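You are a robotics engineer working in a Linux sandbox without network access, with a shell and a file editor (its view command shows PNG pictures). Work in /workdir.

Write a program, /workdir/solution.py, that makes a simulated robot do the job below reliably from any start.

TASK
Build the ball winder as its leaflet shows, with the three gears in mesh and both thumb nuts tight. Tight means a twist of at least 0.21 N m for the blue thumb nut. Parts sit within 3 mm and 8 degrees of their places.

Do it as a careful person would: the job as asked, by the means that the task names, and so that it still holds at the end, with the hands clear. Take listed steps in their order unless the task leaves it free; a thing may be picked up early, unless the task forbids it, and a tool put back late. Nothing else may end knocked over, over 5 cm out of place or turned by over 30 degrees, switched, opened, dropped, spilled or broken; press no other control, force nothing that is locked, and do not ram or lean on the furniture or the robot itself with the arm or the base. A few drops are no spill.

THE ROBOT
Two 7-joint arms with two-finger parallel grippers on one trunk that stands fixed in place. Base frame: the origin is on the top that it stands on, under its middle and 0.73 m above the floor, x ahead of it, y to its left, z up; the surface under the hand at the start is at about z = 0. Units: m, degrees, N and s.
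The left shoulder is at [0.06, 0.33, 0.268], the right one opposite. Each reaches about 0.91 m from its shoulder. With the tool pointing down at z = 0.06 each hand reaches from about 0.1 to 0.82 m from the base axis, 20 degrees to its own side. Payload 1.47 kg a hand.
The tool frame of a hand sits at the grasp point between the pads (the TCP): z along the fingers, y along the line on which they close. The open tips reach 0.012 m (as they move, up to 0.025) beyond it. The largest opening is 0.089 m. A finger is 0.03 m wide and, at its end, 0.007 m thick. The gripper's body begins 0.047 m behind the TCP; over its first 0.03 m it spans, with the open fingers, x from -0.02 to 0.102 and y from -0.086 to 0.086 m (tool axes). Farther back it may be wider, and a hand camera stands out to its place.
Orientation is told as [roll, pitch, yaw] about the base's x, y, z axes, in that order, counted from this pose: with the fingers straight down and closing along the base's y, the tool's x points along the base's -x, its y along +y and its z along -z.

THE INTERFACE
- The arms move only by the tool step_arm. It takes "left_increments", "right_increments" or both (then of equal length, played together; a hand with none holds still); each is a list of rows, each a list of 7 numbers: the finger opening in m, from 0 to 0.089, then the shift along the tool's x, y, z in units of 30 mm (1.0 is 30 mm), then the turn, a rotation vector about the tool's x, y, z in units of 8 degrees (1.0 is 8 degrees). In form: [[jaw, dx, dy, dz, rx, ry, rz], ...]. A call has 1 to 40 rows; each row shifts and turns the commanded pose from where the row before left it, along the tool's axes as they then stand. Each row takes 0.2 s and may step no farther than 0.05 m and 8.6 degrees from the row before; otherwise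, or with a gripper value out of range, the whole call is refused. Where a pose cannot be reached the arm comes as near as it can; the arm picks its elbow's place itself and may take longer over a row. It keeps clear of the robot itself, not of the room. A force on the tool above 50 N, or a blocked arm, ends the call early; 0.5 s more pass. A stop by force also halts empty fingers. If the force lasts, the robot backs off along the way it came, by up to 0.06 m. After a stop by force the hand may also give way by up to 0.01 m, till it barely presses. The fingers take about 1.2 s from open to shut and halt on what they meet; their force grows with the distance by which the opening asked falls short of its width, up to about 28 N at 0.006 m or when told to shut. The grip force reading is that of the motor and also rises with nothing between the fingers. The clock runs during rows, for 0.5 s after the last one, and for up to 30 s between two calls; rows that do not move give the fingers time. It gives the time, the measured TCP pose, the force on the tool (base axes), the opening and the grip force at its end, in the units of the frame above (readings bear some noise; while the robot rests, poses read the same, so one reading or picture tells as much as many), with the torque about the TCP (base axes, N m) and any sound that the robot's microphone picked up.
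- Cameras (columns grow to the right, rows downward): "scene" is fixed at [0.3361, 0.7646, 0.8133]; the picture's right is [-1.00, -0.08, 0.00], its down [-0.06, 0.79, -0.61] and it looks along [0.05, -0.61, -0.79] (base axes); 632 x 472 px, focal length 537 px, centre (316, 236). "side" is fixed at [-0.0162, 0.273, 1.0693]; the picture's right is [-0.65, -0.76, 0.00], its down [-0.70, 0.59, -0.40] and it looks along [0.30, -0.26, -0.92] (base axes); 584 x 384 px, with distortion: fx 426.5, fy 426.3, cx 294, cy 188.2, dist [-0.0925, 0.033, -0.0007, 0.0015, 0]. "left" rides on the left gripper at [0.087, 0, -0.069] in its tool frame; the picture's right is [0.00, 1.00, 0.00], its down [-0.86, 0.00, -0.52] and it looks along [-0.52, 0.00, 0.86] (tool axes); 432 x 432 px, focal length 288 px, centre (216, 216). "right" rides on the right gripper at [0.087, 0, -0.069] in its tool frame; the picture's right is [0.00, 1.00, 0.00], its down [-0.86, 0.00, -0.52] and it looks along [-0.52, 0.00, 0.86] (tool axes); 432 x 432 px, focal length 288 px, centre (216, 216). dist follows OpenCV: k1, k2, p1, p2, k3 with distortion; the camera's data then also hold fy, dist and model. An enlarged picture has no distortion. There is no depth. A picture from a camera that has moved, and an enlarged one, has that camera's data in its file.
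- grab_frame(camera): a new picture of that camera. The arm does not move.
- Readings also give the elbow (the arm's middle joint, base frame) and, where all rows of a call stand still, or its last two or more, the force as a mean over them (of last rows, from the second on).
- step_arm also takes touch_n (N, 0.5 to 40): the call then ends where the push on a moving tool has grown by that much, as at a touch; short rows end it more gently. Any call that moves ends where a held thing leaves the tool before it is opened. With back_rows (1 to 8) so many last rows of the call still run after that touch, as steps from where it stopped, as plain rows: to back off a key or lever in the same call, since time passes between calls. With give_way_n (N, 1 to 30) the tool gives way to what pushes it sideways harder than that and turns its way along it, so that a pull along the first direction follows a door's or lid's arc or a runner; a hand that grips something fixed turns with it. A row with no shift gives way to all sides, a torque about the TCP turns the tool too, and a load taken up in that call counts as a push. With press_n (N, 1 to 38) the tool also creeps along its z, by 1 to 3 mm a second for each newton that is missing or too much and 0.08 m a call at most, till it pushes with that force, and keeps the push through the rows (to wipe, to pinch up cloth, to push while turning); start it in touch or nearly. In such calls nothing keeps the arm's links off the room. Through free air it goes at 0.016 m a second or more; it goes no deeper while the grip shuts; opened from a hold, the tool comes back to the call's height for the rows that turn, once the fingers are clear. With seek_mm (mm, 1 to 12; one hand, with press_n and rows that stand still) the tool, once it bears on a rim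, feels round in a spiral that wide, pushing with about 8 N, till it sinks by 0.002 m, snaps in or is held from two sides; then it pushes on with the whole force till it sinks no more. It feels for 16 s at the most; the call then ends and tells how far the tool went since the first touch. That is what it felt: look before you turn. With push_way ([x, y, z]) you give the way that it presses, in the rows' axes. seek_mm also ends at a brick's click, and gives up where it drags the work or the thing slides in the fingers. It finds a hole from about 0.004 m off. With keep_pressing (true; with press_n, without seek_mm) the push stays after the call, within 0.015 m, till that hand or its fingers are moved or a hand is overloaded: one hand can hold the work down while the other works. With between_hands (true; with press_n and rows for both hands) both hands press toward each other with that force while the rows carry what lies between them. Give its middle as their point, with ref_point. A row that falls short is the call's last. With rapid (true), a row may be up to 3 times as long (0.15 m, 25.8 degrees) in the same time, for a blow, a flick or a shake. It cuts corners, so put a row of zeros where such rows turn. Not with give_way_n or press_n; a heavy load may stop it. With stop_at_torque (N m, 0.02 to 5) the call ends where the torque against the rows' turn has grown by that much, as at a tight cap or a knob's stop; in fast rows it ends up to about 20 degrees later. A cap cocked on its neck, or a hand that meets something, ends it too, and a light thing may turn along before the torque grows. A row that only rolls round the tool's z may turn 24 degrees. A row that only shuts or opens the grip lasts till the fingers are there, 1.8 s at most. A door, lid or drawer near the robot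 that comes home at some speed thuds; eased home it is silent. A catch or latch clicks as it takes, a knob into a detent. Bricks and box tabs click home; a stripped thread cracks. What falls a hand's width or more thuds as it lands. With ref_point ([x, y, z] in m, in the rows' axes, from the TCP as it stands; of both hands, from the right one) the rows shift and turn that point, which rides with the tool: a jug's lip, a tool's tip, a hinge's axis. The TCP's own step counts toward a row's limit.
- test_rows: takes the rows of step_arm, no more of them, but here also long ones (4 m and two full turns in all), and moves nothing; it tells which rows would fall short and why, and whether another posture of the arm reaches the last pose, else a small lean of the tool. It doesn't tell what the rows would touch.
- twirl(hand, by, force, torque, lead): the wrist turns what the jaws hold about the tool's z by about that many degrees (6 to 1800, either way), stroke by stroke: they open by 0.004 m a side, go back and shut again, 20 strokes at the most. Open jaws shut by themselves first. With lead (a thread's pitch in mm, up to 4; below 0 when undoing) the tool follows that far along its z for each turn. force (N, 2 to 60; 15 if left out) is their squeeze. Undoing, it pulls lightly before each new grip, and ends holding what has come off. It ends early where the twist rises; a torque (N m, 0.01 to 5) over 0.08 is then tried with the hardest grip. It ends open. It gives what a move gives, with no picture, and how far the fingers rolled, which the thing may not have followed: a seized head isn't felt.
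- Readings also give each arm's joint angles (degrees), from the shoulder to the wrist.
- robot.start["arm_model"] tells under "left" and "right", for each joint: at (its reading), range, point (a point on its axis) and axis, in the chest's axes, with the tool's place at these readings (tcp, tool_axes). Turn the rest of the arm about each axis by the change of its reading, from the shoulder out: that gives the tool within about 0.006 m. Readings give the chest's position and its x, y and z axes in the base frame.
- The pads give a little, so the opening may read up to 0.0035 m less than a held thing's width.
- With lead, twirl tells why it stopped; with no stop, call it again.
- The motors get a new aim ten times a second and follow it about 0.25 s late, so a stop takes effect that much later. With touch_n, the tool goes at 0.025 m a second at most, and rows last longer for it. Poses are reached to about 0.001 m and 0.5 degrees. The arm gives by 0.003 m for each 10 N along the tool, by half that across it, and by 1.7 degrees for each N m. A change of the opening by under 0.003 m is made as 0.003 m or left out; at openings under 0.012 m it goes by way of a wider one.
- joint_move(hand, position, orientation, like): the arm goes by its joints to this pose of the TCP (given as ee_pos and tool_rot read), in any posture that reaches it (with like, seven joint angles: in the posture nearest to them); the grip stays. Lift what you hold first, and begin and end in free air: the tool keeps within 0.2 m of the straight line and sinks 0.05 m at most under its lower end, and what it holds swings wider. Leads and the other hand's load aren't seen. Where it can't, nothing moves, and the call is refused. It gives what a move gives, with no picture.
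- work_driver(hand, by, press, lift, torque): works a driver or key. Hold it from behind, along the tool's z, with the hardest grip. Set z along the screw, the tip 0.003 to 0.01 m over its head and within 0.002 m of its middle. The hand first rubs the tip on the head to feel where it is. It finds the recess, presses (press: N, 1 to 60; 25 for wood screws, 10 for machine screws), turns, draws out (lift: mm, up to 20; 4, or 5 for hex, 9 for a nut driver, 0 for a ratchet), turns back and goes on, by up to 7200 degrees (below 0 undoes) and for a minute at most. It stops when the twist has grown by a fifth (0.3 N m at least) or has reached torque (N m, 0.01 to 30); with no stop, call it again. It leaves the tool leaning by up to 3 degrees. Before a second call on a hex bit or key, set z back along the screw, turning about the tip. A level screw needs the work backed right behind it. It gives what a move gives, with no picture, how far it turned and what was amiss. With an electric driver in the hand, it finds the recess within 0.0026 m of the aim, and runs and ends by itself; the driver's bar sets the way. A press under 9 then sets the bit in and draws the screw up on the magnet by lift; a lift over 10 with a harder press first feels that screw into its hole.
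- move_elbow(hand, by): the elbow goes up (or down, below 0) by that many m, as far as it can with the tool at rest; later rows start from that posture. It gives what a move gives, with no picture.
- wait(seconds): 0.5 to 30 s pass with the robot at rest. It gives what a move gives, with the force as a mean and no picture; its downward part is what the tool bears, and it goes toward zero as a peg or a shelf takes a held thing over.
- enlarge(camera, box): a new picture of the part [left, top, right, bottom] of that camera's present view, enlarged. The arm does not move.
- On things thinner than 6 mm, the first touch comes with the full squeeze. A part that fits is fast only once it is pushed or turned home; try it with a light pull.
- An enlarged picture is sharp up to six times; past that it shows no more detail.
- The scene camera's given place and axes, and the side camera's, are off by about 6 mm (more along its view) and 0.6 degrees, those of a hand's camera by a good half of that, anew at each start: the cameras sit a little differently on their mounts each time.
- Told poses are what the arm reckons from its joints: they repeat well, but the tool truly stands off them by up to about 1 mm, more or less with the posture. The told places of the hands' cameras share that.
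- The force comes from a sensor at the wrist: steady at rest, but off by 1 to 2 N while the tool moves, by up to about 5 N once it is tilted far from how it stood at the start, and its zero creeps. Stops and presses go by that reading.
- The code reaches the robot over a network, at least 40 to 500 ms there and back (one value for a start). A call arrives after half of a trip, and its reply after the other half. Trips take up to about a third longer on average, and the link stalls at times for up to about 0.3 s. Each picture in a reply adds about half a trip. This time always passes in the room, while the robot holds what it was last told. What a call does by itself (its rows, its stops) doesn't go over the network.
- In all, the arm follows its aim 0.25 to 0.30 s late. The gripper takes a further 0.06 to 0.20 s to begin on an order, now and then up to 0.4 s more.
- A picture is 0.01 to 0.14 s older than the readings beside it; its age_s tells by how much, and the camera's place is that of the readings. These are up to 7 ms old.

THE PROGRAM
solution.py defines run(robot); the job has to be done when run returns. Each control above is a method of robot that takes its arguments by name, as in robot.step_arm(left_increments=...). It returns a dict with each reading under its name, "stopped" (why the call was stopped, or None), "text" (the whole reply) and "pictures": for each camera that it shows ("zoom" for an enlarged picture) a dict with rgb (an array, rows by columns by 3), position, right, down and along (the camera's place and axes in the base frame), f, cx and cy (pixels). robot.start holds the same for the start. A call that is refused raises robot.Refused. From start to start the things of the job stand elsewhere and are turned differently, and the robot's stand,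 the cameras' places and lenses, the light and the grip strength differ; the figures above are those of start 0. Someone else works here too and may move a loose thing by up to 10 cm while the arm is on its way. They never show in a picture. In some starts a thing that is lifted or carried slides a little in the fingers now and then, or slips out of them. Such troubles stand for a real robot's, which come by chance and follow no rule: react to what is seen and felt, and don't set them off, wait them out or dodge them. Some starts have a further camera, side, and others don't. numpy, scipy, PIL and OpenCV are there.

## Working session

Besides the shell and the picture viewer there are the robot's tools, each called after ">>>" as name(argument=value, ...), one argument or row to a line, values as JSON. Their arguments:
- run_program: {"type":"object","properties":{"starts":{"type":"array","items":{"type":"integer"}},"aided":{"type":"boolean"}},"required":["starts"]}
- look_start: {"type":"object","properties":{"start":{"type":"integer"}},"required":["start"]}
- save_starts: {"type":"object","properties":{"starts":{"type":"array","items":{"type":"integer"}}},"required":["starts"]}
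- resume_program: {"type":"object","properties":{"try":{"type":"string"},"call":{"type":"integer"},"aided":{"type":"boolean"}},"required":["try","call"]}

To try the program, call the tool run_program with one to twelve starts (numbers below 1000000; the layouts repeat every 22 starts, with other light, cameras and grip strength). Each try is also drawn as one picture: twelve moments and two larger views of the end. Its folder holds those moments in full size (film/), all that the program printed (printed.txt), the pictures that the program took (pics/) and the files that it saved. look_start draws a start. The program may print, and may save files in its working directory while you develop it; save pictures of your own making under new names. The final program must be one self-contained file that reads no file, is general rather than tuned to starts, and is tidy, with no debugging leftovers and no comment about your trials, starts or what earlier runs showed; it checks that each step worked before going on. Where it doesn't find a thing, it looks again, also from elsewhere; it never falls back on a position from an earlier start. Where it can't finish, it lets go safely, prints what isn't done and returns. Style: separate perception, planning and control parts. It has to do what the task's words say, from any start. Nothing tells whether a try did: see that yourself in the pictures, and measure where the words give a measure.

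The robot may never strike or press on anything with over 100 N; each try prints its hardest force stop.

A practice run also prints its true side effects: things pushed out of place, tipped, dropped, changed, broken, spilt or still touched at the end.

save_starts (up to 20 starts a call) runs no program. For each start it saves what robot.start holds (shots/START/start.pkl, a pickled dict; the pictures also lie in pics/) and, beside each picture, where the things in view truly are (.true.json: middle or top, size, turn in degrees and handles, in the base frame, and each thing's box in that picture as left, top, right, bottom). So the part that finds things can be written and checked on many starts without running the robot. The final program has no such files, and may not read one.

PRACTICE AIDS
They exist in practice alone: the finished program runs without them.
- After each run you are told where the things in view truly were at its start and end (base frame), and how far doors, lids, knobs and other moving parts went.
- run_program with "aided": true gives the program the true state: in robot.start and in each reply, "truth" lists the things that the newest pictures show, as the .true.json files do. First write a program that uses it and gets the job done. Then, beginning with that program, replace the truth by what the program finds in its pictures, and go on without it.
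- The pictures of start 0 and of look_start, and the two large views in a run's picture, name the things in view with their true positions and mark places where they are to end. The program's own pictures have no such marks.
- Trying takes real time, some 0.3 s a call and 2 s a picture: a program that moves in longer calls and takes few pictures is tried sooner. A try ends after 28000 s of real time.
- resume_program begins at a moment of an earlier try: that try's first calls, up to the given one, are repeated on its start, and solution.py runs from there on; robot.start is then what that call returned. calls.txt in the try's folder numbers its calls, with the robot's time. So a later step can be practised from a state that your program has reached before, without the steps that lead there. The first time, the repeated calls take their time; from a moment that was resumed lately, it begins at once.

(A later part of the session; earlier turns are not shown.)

View /workdir/v/a.png

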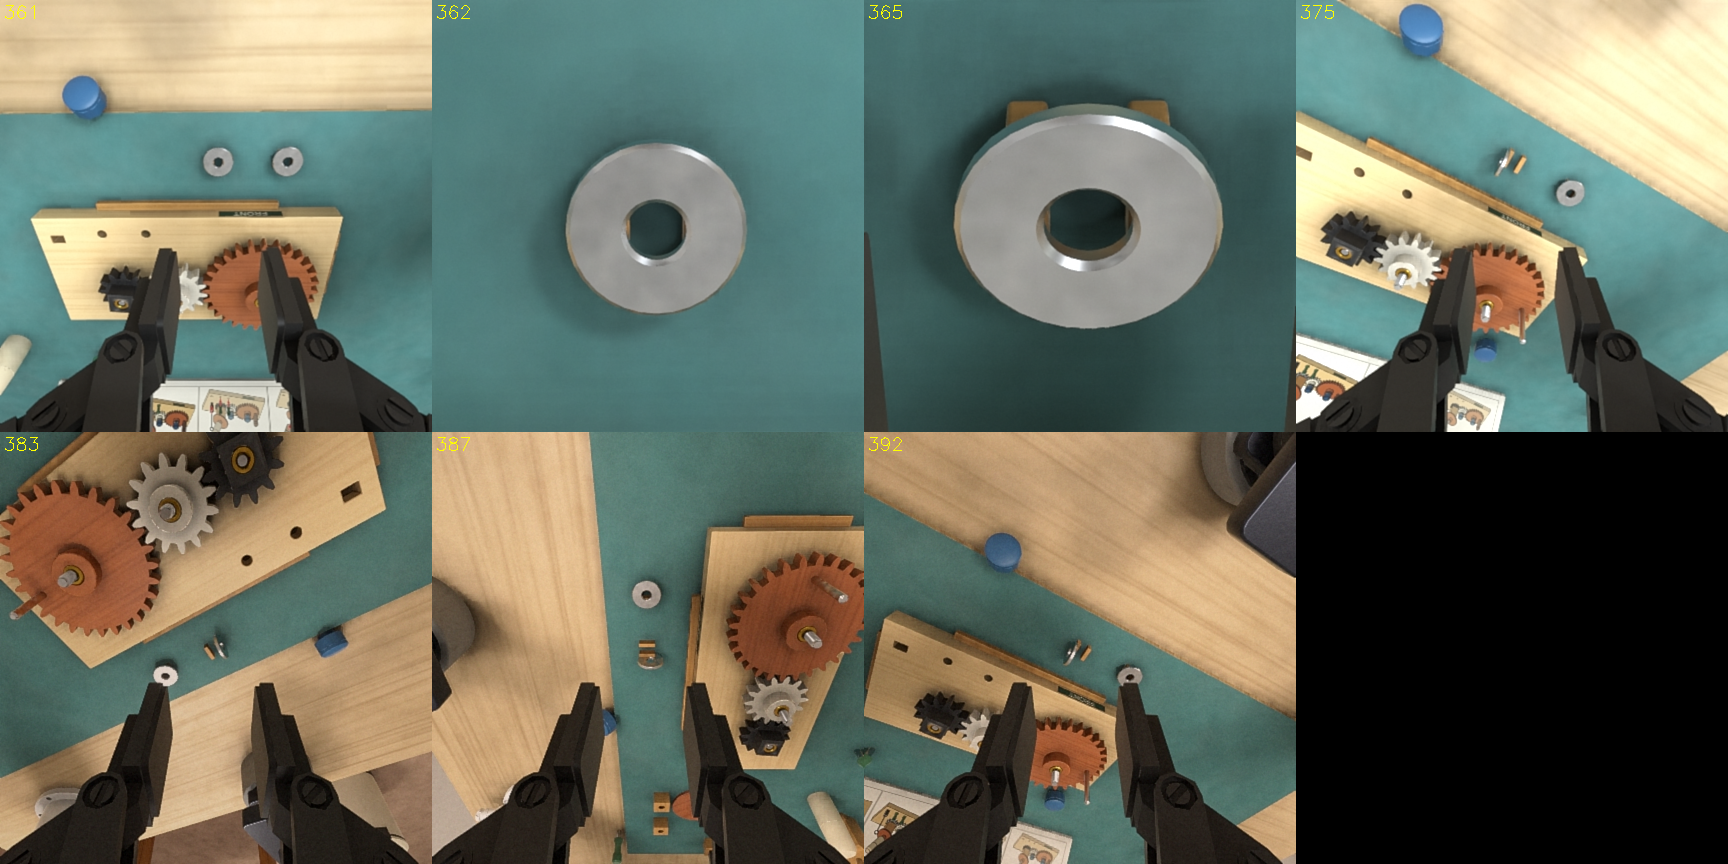

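```bash
cd /workdir/dev; cat src/30_find.py; cat rv.py; grep -h "slipped" ../runs/*/notes.txt | sed 's/^#[0-9]* //' | sort | uniq -c
```

```text
GOOD_SCORE, FAIR_SCORE = 0.45, 0.3


@dataclass
class Sighting:
    """A pose that explains some pictures, and how well it does, from 0 to 1."""
    pose: np.ndarray
    score: float
    support: float = 0.0        # the share of its edges that the pictures show


def resting_turns(kind, tilt):
    """Orientations in which the part may lie with its axis tilted this much."""
    headings = (0,) if tilt in (0, 180) else range(0, 360, 18 if tilt > 30 else 45)
    if kind.teeth:
        spins = np.linspace(0, 360 / kind.teeth, 6 if tilt == 0 else 3 if tilt < 30 else 1, endpoint=False)
    else:
        spins = np.arange(0, max(kind.period, 1), 15 if tilt < 30 else 90)
    return [turn(EZ, h) @ turn(EY, tilt) @ turn(EZ, spin - h * (tilt < 30))
            for h in headings for spin in spins]


class SilhouetteSearch:
    """Slides a part's silhouette over the patches of its colour round a place in several views."""
    CELL = 1.2 * MM

    def __init__(self, kind, place, radius, views, screens, ground):
        self.shape, self.body, self.place, self.ground = kind.shape, kind.body, place, ground
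        self.half = int(1.4 * kind.body.reach / self.CELL)
        self.slack = int((1.3 * radius + 0.02 + 0.6 * kind.body.reach) / self.CELL)
        steps = np.arange(-radius, radius + MM, 1.5 * MM)
        self.grid = np.array(list(itertools.product(place[0] + steps, place[1] + steps,
                                                    np.array(kind.perches) * MM)))
        self.patches = [self._patch(view, kind.colour, screens) for view in views]

    def _patch(self, view, colour, screens):
        zoom = 1 / (view.scale(self.place) * self.CELL)
        evidence = (view.likeness(colour) - 0.5) * view.free(screens, self.ground(self.place))
        evidence = cv2.GaussianBlur(evidence, (0, 0), 0.4 / zoom)
        side = 2 * (self.half + self.slack) + 1
        corner = side // 2 - zoom * view.project(self.place)
        return view, zoom, cv2.warpAffine(evidence, np.column_stack([zoom * np.eye(2), corner]), (side, side))

    def best_pose(self, matrix):
        """The best resting pose with this orientation, and its evidence."""
        corners = (self.body.corners - self.body.middle) @ matrix.T
        feet = (self.shape.corners - self.body.middle) @ matrix.T
        feet = feet[feet[:, 2] < feet[:, 2].min() + BOARD_LEVEL]
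        feet = feet[::len(feet) // 60 + 1]
        heights = (self.ground(self.grid[:, None] + feet) - feet[:, 2]).max(1)
        middles = self.grid + heights[:, None] * EZ
        reference = np.append(self.place[:2], np.median(heights))
        total = np.zeros(len(middles))
        for view, zoom, patch in self.patches:
            pixels = (view.project(reference + corners) - view.project(reference)) * zoom + self.half
            stamp = np.zeros((2 * self.half + 1,) * 2, np.uint8)
            for solid in np.split(pixels, np.cumsum([len(s) for s in self.body.solids[:-1]])):
                paint_hull(stamp, solid)
            sums = cv2.matchTemplate(patch, stamp.astype(np.float32), cv2.TM_CCORR)
            at = (view.project(middles) - view.project(self.place)) * zoom + self.slack
            at = np.clip(at.round().astype(int), 0, 2 * self.slack)
            total += sums[at[:, 1], at[:, 0]]
        best = total.argmax()
        return make_pose(middles[best] - matrix @ self.body.middle, matrix), total[best]


def edge_support(shape, pose, views, screens):
    return Fit(shape, pose, views, spread(1, 1, 1, 1), screens).refine(0.5).support


def colour_share(kind, pose, views, screens):
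    """How much of the part's silhouette has its colour, and how much of a band around it."""
    inside, around, ground = [], [], apply(pose, kind.body.corners)[:, 2].min()
    for view in views:
        free, likeness = view.free(screens, ground), view.likeness(kind.colour)
        covered = view.mask(screens_before(view, kind.shape, pose, screens), 1.5 * MM, ground + 5 * MM)
        body = view.mask([(kind.body, pose)])
        near, far = (view.mask([(kind.shape, pose)], grow) for grow in (1.5 * MM, 5 * MM))
        inside.append(likeness[body & ~covered])
        around.append(likeness[far & ~near & free])
    return tuple(float(np.concatenate(shares + [[0]]).mean()) for shares in (inside, around))


def settle(kind, pose, views, screens, doubt, reach=3.0):
    """Fit a part to the views from a guess that is good to about reach mm, and rate the result."""
    doubt = doubt if kind.period else np.append(doubt[:5], 1e-6)
    coarse, fine = ([r for r in reaches if r <= reach] for reaches in ((5, 4, 3, 2.5, 2), (1, 1, 0.7, 0.5)))
    fit = Fit(kind.shape, pose, views, doubt, screens)
    fit.refine(*coarse, colour=kind.colour, body=kind.body)
    fit.search(np.minimum(2 * doubt, spread(1.5, 1.5, 0, 0))).refine(*fine)
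    lying = abs(pose[2, 2]) < 0.5
    for slide in (0, 5, -5, 10, -10)[:5 if lying else 1] if coarse else ():
        if fit.support < 0.55:
            guess = pose @ make_pose(slide * MM * EZ)
            plain = Fit(kind.shape, guess, views, doubt, screens).refine(*coarse, *fine)
            fit = max(fit, plain, key=lambda f: f.support)
    inside, around = colour_share(kind, fit.pose, views, screens)
    return Sighting(fit.pose, float(np.sqrt(fit.support) * max(inside - around, 0)), fit.support)


def turned_to_marker(kind, pose, views, screens):
    """A gear turned by whole teeth to where the views speak most for its marker, or least against it."""
    def evidence(teeth):
        fit = Fit(kind.marker, spun(pose, pitch * teeth), views, spread(1, 1, 1, 1), screens).refine(0.5)
        return (fit.support - 0.35) * fit.seen - 3 * MM * min(abs(teeth), 3)

    pitch = 360 / kind.teeth
    count = round(kind.period / pitch)
    return spun(pose, pitch * max(np.arange(count) - count // 2, key=evidence))


def settle_turned(kind, pose, views, screens, doubt, reach):
    """Fit a part as settle does; a gear may also have been turned by any angle."""
    found = settle(kind, pose, views, screens, doubt, reach)
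    for quarter in (1, -1, 2) if kind.teeth else ():
        if found.support < 0.6:
            other = settle(kind, spun(pose, quarter * 90 / kind.teeth), views, screens, doubt, reach)
            found = max(found, other, key=lambda sighting: sighting.support)
    if kind.marker and found.score > 0:
        pose = turned_to_marker(kind, found.pose, views, screens)
        found = settle(kind, pose, views, screens, spread(1, 1, 2, 2), 0.7)
    return found


def views_of(place, views, most=4):
    """The views that show a place best, none of them hidden there."""
    def off_centre(view):
        return distance(view.project(place), view.size / 2)

    def shows(view):
        pixel = view.project(place)
        return view.inside(pixel, 4) and not view.hidden[int(pixel[1]), int(pixel[0])]

    return sorted(filter(shows, views), key=off_centre)[:most]


def locate(kind, place, radius, views, screens, ground, tilts=None, sure=0.62):
    """The best explanation of the views by a part that rests round a place, with one of some tilts."""
    search = SilhouetteSearch(kind, place, radius, views, screens, ground)
    guesses = []
    for tilt in tilts or kind.rests:
        ranked = sorted((search.best_pose(m) for m in resting_turns(kind, tilt)), key=lambda g: -g[1])
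        lead = ranked[0][0]
        axis = 0 if kind.period == 360 and not kind.teeth else 2
        rivals = [g for g in ranked if angle_between(g[0][:3, axis], lead[:3, axis]) > 70]
        guesses.append((tilt, ranked[:1] + rivals[:1]))
    most = max(family[0][1] for _, family in guesses)
    best = Sighting(guesses[0][1][0][0], 0.0)
    for tilt, family in guesses:
        doubt = spread(4, 0.5, 0.7, 10) if tilt in (0, 180) else spread(4, 4, 8, 10)
        for pose, evidence in family:
            if evidence > max(0.6 * most - 10, 0):
                found = settle(kind, pose, views, screens, doubt)
                found.score *= 0.75 if found.pose[2, 2] < -0.5 else 1
                best = max(best, found, key=lambda sighting: sighting.score)
        if best.score > sure:
            break
    return settle_turned(kind, best.pose, views, screens, spread(1, 1, 2, 2), 0.7) if kind.marker else best


def fit_in_hand(kind, view, in_hand, depth, screens):
    """The pose of a part between the pads, or None if the view does not show it well enough.

    The pads hold it at a depth along the fingers; it may have slid and turned a little.
    """
    pads, guess = view.tool @ make_pose(depth * EZ), view.tool @ in_hand
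    doubt = np.array([1 * MM, 1 * MM, 2 * MM, *np.radians([0.7, 3, 1.5 if kind.period else 0.3])])

    def fit_from(pose, slack=1):
        return Fit(kind.shape, pose, [view], slack * doubt, screens, pads, wobble=0)

    def nearby(pose):
        return fit_from(pose).search(spread(2, 3, 0, 0)).refine(1, 1, 0.7, 0.5, 0.3)

    def slid(pose):
        return nearby(fit_from(pose, 4).search(np.array([8 * MM, 0, 12 * MM, 0, 0.1, 0])).refine(2, 1.5, 1).pose)

    def tipped(angle):
        return turned(guess, turn(pads[:3, 1], angle), pads[:3, 3])

    spins = [spun(guess, a * 90 / kind.teeth) for a in (1, -1, 2)] if kind.teeth else []
    trials = ([(nearby, pose, 0.75) for pose in (*spins, tipped(4), tipped(-4))]
              + [(slid, pose, 0.58) for pose in (guess, *spins, *map(tipped, (10, -10, 20, -20, 35, -35)))])
    best = nearby(guess)
    for method, pose, enough in trials:
        if best.support < enough:
            fit = method(pose)
            chance = 0.03 + 0.004 * angle_between(fit.pose[:3, 2], best.pose[:3, 2]) + 4 * MM / (fit.seen + MM)
            best = fit if fit.support > best.support + chance else best
    if kind is CRANK_GEAR:
        best = nearby(turned_to_marker(kind, best.pose, [view], screens))
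    unscreened = Fit(kind.shape, best.pose, [view], doubt).refine(0.5)
    return best.pose if best.support > 0.4 and best.seen > 0.5 * unscreened.seen else None


class GroundMap:
    """What the views say about each spot of the bench; ground gives the level under any points."""

    def __init__(self, frame, xs, ys, cell, ground):
        self.cell = cell
        x, y = np.meshgrid(np.arange(*xs, cell), np.arange(*ys, cell), indexing="ij")
        self.points = apply(frame, np.stack([x, y, np.zeros_like(x)], -1))
        self.points[..., 2] = np.maximum(ground(self.points), MAT_LEVEL)

    def likeness(self, material, height, views, screens=()):
        """The mean likeness at a height over the ground, less where few views see a spot, and their number."""
        total, count = np.zeros((2, *self.points.shape[:2]), np.float32)
        for view in views:
            pixels = view.project(self.points + height * EZ)
            inside, likeness = view.inside(pixels), sample(view.likeness(material), pixels)
            for level in np.unique(self.points[inside, 2]):
                free = view.free(screens, level, 2 * MM).astype(np.float32)
                seen = sample(free, pixels) * (inside & (self.points[..., 2] == level))
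                total += seen * likeness
                count += seen
        return total / (count + 0.5), count

    def likely_places(self, kind, views, screens):
        """Places where the colour and size of a patch suit the part, the likeliest first."""
        height = min(kind.body.middle[2], 25 * MM)
        likeness = self.likeness(kind.colour, height, views, screens)[0]
        size = max(kind.body.high[0], 8 * MM) / self.cell
        peaks = cv2.GaussianBlur(likeness, (0, 0), 0.55 * size) - cv2.GaussianBlur(likeness, (0, 0), 1.8 * size)
        while peaks.max() > 0.08:
            index = np.unravel_index(peaks.argmax(), peaks.shape)
            yield self.points[index] + height * EZ
            cv2.circle(peaks, (int(index[1]), int(index[0])), int(size + 6 * MM / self.cell), 0, -1)


def find_base(view):
    """The pose of the board-sized gap in the mat, or None.  The cleats hold the base with its holes to the front."""
    bench = GroundMap(np.eye(4), (0.0, 0.8), (-0.6, 0.6), 4 * MM, lambda points: BOARD_LEVEL)
    mat, seen = bench.likeness("mat", 0, [view])
    evidence = (0.5 - 1.5 * mat) * seen
    spots = np.moveaxis(np.indices((101, 101)) - 50, 0, -1) * bench.cell
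    guesses = []
    for yaw in range(-90, 90, 4):
        outside = beyond(BOARD_AREA, make_pose(matrix=turn(EZ, yaw)), np.dstack([spots, 0 * spots[..., 0]]))
        stamp = (outside < 0) - 2.0 * ((outside > 10 * MM) & (outside < 35 * MM))
        sums = cv2.filter2D(evidence, -1, stamp / np.abs(stamp).sum(), borderType=cv2.BORDER_CONSTANT)
        index = np.unravel_index(sums.argmax(), sums.shape)
        guesses.append((sums[index], yaw, bench.points[index]))
    _, yaw, middle = max(guesses, key=lambda guess: guess[0])
    fit = Fit(BASE_SHAPE, make_pose(middle, turn(EZ, yaw)), [view], spread(10, 8, 0.1, 5))
    if fit.refine(12, 10, 8, 6, 4, colour="mat").refine(3, 2, 1).support < 0.4:
        return None
    return make_pose([*fit.pose[:2, 3], BOARD_LEVEL], turn(EZ, heading(fit.pose[:3, 0])))


def calibrate(optics, views):
    """Fit the base and the camera's mount together.  Returns whether that worked."""
    random = np.random.default_rng(0)
    for attempt in range(8):
        fit = Fit(BASE_SHAPE, optics.base, views, spread(20, 3, 0.1, 5), calibrating=True)
        fit.values[6:9] = random.normal(0, 2 * MM, 3) * (attempt > 0)
        fit.refine(20, 16, 12, 10, 8, 6, 4, 3, colour="mat").refine(2, 2, 1.5, 1, 1, 0.7, 0.5, 0.5)
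        if fit.support > 0.65:
            optics.mount_error, optics.base = optics.mount_error @ fit.mount_change, fit.pose
            views = [view.renewed() for view in views]
            optics.balance_on_mat(views)
            note('axles', edge_support(AXLES_SHAPE, optics.base, views, []), edge_support(AXLES_SHAPE, spun(optics.base, 180), views, []))  #DBG
            return edge_support(AXLES_SHAPE, optics.base, views, []) > 0.3
    return False
# rebuild the Views of a run from replies.pkl
from load import *; load(globals()); exec(open('/workdir/dev/dbg.py').read())
import rp,re
np.set_printoptions(precision=2,suppress=True,linewidth=170)
def parse(s):
    m=re.search(r'\(([-\d.]+) ([-\d.]+) ([-\d.]+)\) tilt ([-\d.]+)@([-\d.]+) yaw ([-\d.]+)',s);x,y,z,t,h,yaw=map(float,m.groups())
    R=swing(EZ,turn(EZ,h)@turn(EY,t)@EZ) if t>1e-6 else np.eye(3)
    best=min(np.arange(-180,180,0.05),key=lambda a:abs(wrap(heading(R@[np.cos(np.radians(a)),np.sin(np.radians(a)),0])-yaw)))
    return make_pose(np.array([x,y,z])*MM,R@turn(EZ,best))
class Run:
    def __init__(s,run):
        s.dir=glob.glob(f'/workdir/runs/*{run}')[-1]; s.calls=rp.calls(run); s.notes=open(s.dir+'/notes.txt').read().splitlines()
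        s.optics={}
        if os.path.exists(s.dir+'/optics.pkl'):
            for h,(m,g,b) in pickle.load(open(s.dir+'/optics.pkl','rb')).items(): s.optics[h]=Optics(m,g,b)
        else:
          for l in s.notes:
            if ' calibrated ' in l:
                h=l.split()[2];a,b=re.findall(r'\([^)]*\) tilt \S+ yaw \S+',l);s.optics[h]=Optics(parse(b),np.ones(3),parse(a))
    def reading(s,n):
        while 'left_ee_pos' not in s.calls[n][2]: n-=1
        return s.calls[n][2]
    def view(s,n,fingers=True):
        c,a,r=s.calls[n];h=a['camera'];p=r['pictures']['zoom' if c=='enlarge' else h];p=dict(p,rgb=cv2.imdecode(p['rgb'],1))
        v=View(p,s.optics[h])
        return View(p,s.optics[h],[(finger_shape(int(s.reading(n)[h+'_opening']/MM)),v.tool)] if fingers else [])
    def pics(s,a,b): return [n for n in range(a,b+1) if s.calls[n][0] in('enlarge','grab_frame')]
      1 RECOVER the crank gear slipped from the fingers
      1 RECOVER the spool head slipped from the fingers
      1 RECOVER the thumb nut slipped from the fingers
      6 TROUBLE the brass bush slipped from the fingers
      2 TROUBLE the crank gear slipped from the fingers
      3 TROUBLE the idler gear slipped from the fingers
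      1 TROUBLE the spool disc slipped from the fingers
      1 TROUBLE the spool gear slipped from the fingers
      1 TROUBLE the spool head slipped from the fingers
      3 TROUBLE the thumb nut slipped from the fingers
      1 TROUBLE the winding spool slipped from the fingers
```

```bash
cd /workdir/dev; ls; wc -l src/*; cat src/12_kit.py
```

```text
ba.py
bench109.pkl
bench112.pkl
bench113.pkl
bench115.pkl
bench119.pkl
bench120.pkl
bench121.pkl
bench123.pkl
bench126.pkl
bench129.pkl
bench130.pkl
bench131.pkl
build.py
cal.pkl
col.pkl
dbg.py
e1.py
e10.py
e11.py
e12.py
e13.py
e14.py
e15.py
e16.py
e17.py
e18.py
e19.py
e2.py
e3.py
e4.py
e5.py
e6.py
e7.py
e8.py
e9.py
ed.py
gv.py
kin_test.py
lib0.py
load.py
m.py
mont.py
mount0.pkl
mount1.pkl
o1.txt
o2.txt
par.sh
parts_fn.py
replay.py
rp.py
rv.py
sim.py
src
src_e16
t1.py
t10.py
t11.py
t12.py
t13.py
t14.py
t15.py
t16.py
t17.py
t18.py
t2.py
t20.py
t21.py
t22.py
t23.py
t24.py
t3.py
t30.py
t31.py
t32.py
t33.py
t34.py
t35.py
t36.py
t37.py
t38.py
t39.py
t4.py
t40.py
t41.py
t42.py
t43.py
t44.py
t45.py
t46.py
t47.py
t48.py
t49.py
t5.py
t50.py
t51.py
t52.py
t53.py
t6.py
t7.py
t8.py
t9.py
tab.py
x_c2.py
x_c3.py
x_col.py
x_collect.py
x_g.py
x_m.py
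    96 src/00_head.py
    52 src/01_dbg.py
   155 src/10_shapes.py
   186 src/12_kit.py
   266 src/20_view.py
   118 src/24_fit.py
   265 src/30_find.py
   125 src/32_bench.py
   115 src/50_arm.py
   116 src/52_clear.py
   173 src/54_route.py
   369 src/56_grips.py
    81 src/58_seats.py
   284 src/70_hand.py
   182 src/72_look.py
   210 src/74_handle.py
   214 src/80_job.py
  3007 total


def moved(corners, x=0.0, y=0.0, z=0.0):
    return corners + np.array([x, y, z]) * MM


def toothed_disc(teeth):
    """A gear's body: module 4, 12 mm thick, with a tooth on its x axis."""
    pitch = 2.0 * teeth
    flank = [(pitch - 6.5, 2.9), (pitch - 4.45, 2.91), (pitch - 0.4, 2.58), (pitch + 3.3, 0.95)]
    tooth = prism(flank + [(x, -y) for x, y in flank], 0.4, 12)
    return ([lathe((0.4, pitch - 4.45), (12, pitch - 4.45))]
            + [tooth @ turn(EZ, 360 * k / teeth).T for k in range(teeth)])


def annulus(*profile, count=32):
    """A ring with a convex section of (z, radius) pairs in mm, as a chain of convex pieces."""
    section = np.array([(radius, 0, z) for z, radius in profile]) * MM
    return [np.vstack([section @ turn(EZ, 360 * (k + end) / count).T for end in (0, 1)]) for k in range(count)]


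def wire_eye(z, radius, wire):
    """An upright ring of round wire."""
    section = [(wire * np.sin(a), radius + wire * np.cos(a)) for a in np.arange(16) * np.pi / 8]
    return [moved(piece @ turn(EX, 90).T, z=z) for piece in annulus(*section, count=12)]


@dataclass(frozen=True)
class Hold:
    """A stretch of a part's z axis where the fingers may close on it; sizes in mm."""
    bottom: float
    top: float
    width: float
    azimuths: tuple = tuple(range(0, 360, 15))   # of the tool's x axis; the pads close across it
    cost: float = 0.0
    spare: bool = False     # whether it is only for when no other will do


@dataclass(eq=False)
class Kind:
    """A sort of part.  Its z axis points up its bore or tenon, from the end that goes on first."""
    name: str
    count: int
    colour: str
    shape: Shape
    blocks: list
    holds: list
    rests: tuple            # tilts of its z axis at which it can come to rest, likeliest first
    period: float = 0.0     # it looks the same after this turn about z; 0 if it is round
    teeth: int = 0
    marker: Shape = None    # the piece of a gear that tells one tooth from the next
    body: Shape = None      # what has the part's colour, if it also has steel pieces
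    perches: tuple = (0.0,)     # heights in mm above the ground at which it may be kept
    stands: bool = True     # whether it can safely be stood on the mat

    def __post_init__(self):
        self.body = self.body or self.shape

    @property
    def lies(self):
        """The tilts at which it lies on its side."""
        return [tilt for tilt in self.rests if 35 < tilt < 110 and not self.teeth]


SLANT = 25.0
PIN_ON_HEAD = make_pose([0, 0, 56 * MM], turn(EY, SLANT))
PIN_ON_CRANK = make_pose([-41 * MM, 0, 12 * MM])
SQUARE = (0, 90, 180, 270)

BUSH = Kind("brass bush", 3, "brass",
            Shape([lathe((0, 12.4), (0.6, 13), (3.4, 13), (4, 12.4)),
                   lathe((4, 7), (29.4, 7), (30, 6.4))], [circle(4.2, 30), mouth(4.9)]),
            [drum(13, 0, 4), drum(7, 4, 30)], [Hold(5, 29.4, 14), Hold(0, 4, 26, spare=True)], (0, 24, 102, 180))
CRANK_PIN = moved(lathe((12, 3), (50.8, 3), (52, 1.8)), -41)
CRANK_GEAR = Kind("crank gear", 1, "red",
                  Shape(toothed_disc(28) + [lathe((12, 16), (24.8, 16)), CRANK_PIN], [circle(7.3, 24.8)]),
                  [drum(59.4, 0, 12), drum(16, 12, 25), drum(3, 12, 52, x=-41)],
                  [Hold(12, 24.8, 32)], (0, 8, 160), 360, 28, Shape([CRANK_PIN]))
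IDLER = Kind("idler gear", 1, "white",
             Shape(toothed_disc(14) + [lathe((12, 14), (24.8, 14))], [circle(7.3, 24.8)]),
             [drum(31.4, 0, 12), drum(14, 12, 25)], [Hold(12, 24.8, 28)],
             (0, 15, 180, 90), 360 / 14, 14)
SQUARE_HUB = np.vstack([box((-12, 12), (-12, 12), (12, 26.2)), rectangle(10.5, 10.5, 27.7)])
SPOOL_GEAR = Kind("spool gear", 1, "black",
                  Shape(toothed_disc(12) + [SQUARE_HUB], [circle(7.25, 27.7)]),
                  [drum(27.4, 0, 12), slab((-12, 12), (-12, 12), (12, 28))],
                  [Hold(12, 26.2, 24, SQUARE)], (0, 17, 180, 90), 90, 12, Shape([SQUARE_HUB]))
WASHER = Kind("washer", 2, "steel",
              Shape(annulus((0, 12.4), (0.6, 13), (2.4, 13), (3, 12.4), (3, 5.05), (2.25, 4.3), (0.75, 4.3), (0, 5.05))),
              [drum(13, 0, 3)], [Hold(-3, 3, 26)], (0, 20), perches=(8.0, 0.0))
NUT = Kind("thumb nut", 2, "blue",
           Shape([lathe((0, 8), (5.8, 8)), lathe((5.8, 14.5), (19.3, 14.5), (20.6, 12.5), (21.5, 9))],
                 [mouth(4.6)]),
           [drum(8, 0, 6), drum(15, 6, 21.5)], [Hold(3, 19.3, 29)], (0, 20, 42, 90, 180))
CRANK_GRIP = Kind("crank grip", 1, "brown",
                  Shape([lathe((0, 7.9), (12.5, 7.9)), lathe((12.5, 11), (50, 11), (55, 7))], [mouth(4)]),
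                  [drum(8, 0, 12.5), drum(11, 12.5, 55)], [Hold(12.5, 50, 22)], (0, 90))
HEAD_BLOCK = np.vstack([rectangle(18.9, 18.9, 0.3),
                        apply(PIN_ON_HEAD, rectangle(18.9 / np.cos(np.radians(SLANT)), 18.9, 0))])
HEAD = Kind("spool head", 1, "wood",
            Shape([HEAD_BLOCK, apply(PIN_ON_HEAD, lathe((-1, 4), (56.2, 4), (57.7, 2.5)))]),
            [slab((-19, 19), (-19, 19), (0, 50)), slab((-21, 21), (-19, 19), (-14, 0)).at(PIN_ON_HEAD),
             drum(4, 0, 58).at(PIN_ON_HEAD)],
            [Hold(0, 56, 38, (0, 180)), Hold(0, 47, 38, (90, 270))], (0, 15, 90), 360,
            body=Shape([HEAD_BLOCK]))
DISC = Kind("spool disc", 1, "red",
            Shape([lathe((0, 40), (4.2, 40), count=64), lathe((4.2, 11), (19.6, 11))], [circle(4.25, 19.6)]),
            [drum(40, 0, 4.5), drum(11, 4.5, 20)], [Hold(4.5, 19.6, 22)], (0, 11, 152, 180))
SPOOL = Kind("winding spool", 1, "cream",
             Shape([lathe((0, 16.05), (40.5, 16.05), (71.8, 14.6), (77, 11))], [mouth(5)]),
             [drum(16, 0, 77)], [Hold(0, 44, 32)], (0, 90, 180))
GUIDE_FOOT = rounded_box(8, 6, 1, 15, 44.8)
GUIDE = Kind("yarn guide", 1, "black",
             Shape([box((-6, 6), (-4, 4), (0, 15)), GUIDE_FOOT] + wire_eye(128, 8, 1.3),
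                   mirrors=[lathe((44.8, 2), (120, 2), count=12)]),
             [slab((-6, 6), (-4, 4), (0, 15)), slab((-8, 8), (-6, 6), (15, 45)),
              drum(2, 45, 120), slab((-10, 10), (-2, 2), (118, 138))],
             [Hold(15, 44, 16, (90, 270)), Hold(15, 44, 12, (0, 180), 0.5)], (0, 92), 180,
             body=Shape([GUIDE_FOOT]), perches=(2.0, 0.0), stands=False)
GUIDE_STAND = Kind("guide's stand", 1, "wood", Shape([box((-13.8, 13.8), (-11.8, 11.8), (-2, 14.5))]),
                   [slab((-14, 14), (-12, 12), (-2, 15))], [], (0,), 180)
POST_BODY = [lathe((15, 8), (18.3, 8), (22.9, 5.7)), lathe((22.9, 5.7), (35, 5.7)),
             lathe((35, 5.7), (39, 8), (49, 8), (51, 6))]
POST = Kind("tension post", 2, "green", Shape([lathe((0, 3.2), (0.8, 4), (15, 4))] + POST_BODY),
            [drum(4, 0, 15), drum(8, 15, 51)], [Hold(36, 49, 16)], (0, 90, 180),
            body=Shape(POST_BODY), stands=False)
STAND = Kind("wooden stand", 2, "wood",
             Shape([box((-11.7, 11.7), (-11.7, 11.7), (0, 16.8))], [circle(4.6, 16.8)]),
             [slab((-12, 12), (-12, 12), (0, 17))], [], (0,), 90)
KINDS = (CRANK_GEAR, DISC, IDLER, SPOOL_GEAR, WASHER, NUT, BUSH, HEAD, SPOOL, CRANK_GRIP, POST, STAND, GUIDE)

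# The base's frame: the middle of the board's top, y along the board toward the crank.
CRANK_AXLE, IDLER_AXLE, SPOOL_AXLE = (10.05, 71.85, 46.4), (10.05, -12.9, 46.4), (10.05, -65.7, 29.2)
AXLES = (CRANK_AXLE, IDLER_AXLE, SPOOL_AXLE)    # x, y and height in mm
POST_HOLES, GUIDE_HOLE = ((-52, -40), (-52, -82)), (-46, -126)
CLEATS = ([((70.5 * side, 78.4 * side), (-87.2, 87.2), (-20, -12.8)) for side in (1, -1)]
          + [((-42.1, 42.1), (145.5 * side, 153.4 * side), (-20, -12.8)) for side in (1, -1)])
AXLES_SHAPE = Shape([moved(lathe((0, 3.95), (top - 1, 3.95), (top, 2.95)), x, y) for x, y, top in AXLES])
BASE_SHAPE = Shape(
    [box((-69.9, 69.9), (-144.9, 144.9), (-19.5, 0))] + [box(*cleat) for cleat in CLEATS] + AXLES_SHAPE.solids,
    [moved(circle(4.4, 0), *hole) for hole in POST_HOLES] + [moved(rectangle(4.4, 6.4, 0), *GUIDE_HOLE)],
    spacing=3 * MM)
BASE_BLOCKS = ([slab((-70, 70), (-145, 145), (-20, 0))] + [slab(*cleat) for cleat in CLEATS]
               + [drum(4, 0, top, x, y) for x, y, top in AXLES])
TABLE_LEVEL, MAT_LEVEL, BOARD_LEVEL = 0.0, 9.3 * MM, 29.2 * MM

# How widely each material's tint scatters, and its colours from shade to full light.
MATERIALS = {
    "mat": (0.018, (54, 80, 74), (85, 127, 120), (110, 162, 154)),
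    "table": (0.016, (110, 90, 60), (209, 184, 139), (248, 232, 182), (255, 255, 212)),
    "board": (0.016, (177, 152, 106), (236, 217, 161), (255, 255, 205)),
    "wood": (0.035, (78, 58, 30), (135, 101, 56), (215, 168, 104)),
    "cream": (0.022, (81, 78, 60), (200, 188, 154), (250, 244, 206), (255, 255, 252)),
    "white": (0.022, (70, 71, 60), (180, 176, 158), (246, 246, 230), (255, 255, 255)),
    "steel": (0.025, (120, 116, 108), (190, 190, 184), (255, 255, 255)),
    "black": (0.04, (15, 16, 14), (46, 46, 42), (84, 83, 78)),
    "brown": (0.04, (36, 27, 18), (70, 51, 34), (132, 96, 71)),
    "red": (0.035, (90, 48, 24), (158, 94, 59), (207, 135, 95)),
    "brass": (0.07, (58, 42, 3), (123, 90, 21), (240, 215, 120)),
    "green": (0.055, (30, 56, 37), (59, 95, 63), (108, 155, 112)),
    "blue": (0.04, (24, 42, 53), (62, 97, 129), (103, 136, 168)),
}
GLOSSY = ("brass", "green", "blue", "black")
BACKDROPS = (("mat",), ("table",), ("mat", "table", "board"))

# What stands round the base, in the base's frame.
LEAFLET_SHAPE = Shape([np.array([(x, y, z) for y in (-211, 211)
                                 for x, z in ((220, -20), (373, 245), (420, -20))]) * MM], spacing=50 * MM)
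GROUND_BLOCKS = [slab((-160, 425), (-430, 430), (-60, -19.9)), slab((-1000, 1000), (-1000, 1000), (-200, -29.2))]
ROOM_BLOCKS = [slab((425, 1000), (-1000, 1000), (-200, 2000)),
               slab((-1000, 1000), (-1500, -610), (-200, 2000)),
               Block(make_pose([0.383, 0, 0.0625], turn(EY, 30)), (0.1, 0.212, 0.156))]
MAT_AREA = ((-0.16, 0.425), (-0.43, 0.43))
BOARD_AREA = ((-0.07, 0.07), (-0.145, 0.145))
BENCH_AREA = ((-0.33, 0.42), (-0.6, 0.66))


def beyond(area, base, points):
    """How far each point lies outside a rectangle of the base's frame; below zero inside."""
    local = apply(inverse(base), points)[..., :2]
    return np.max(np.abs(local - np.mean(area, 1)) - np.ptp(area, 1) / 2, -1)


def ground_level(base, points):
    return np.select([beyond(BOARD_AREA, base, points) < 0, beyond(MAT_AREA, base, points) < 0],
                     [BOARD_LEVEL, MAT_LEVEL], TABLE_LEVEL)
```

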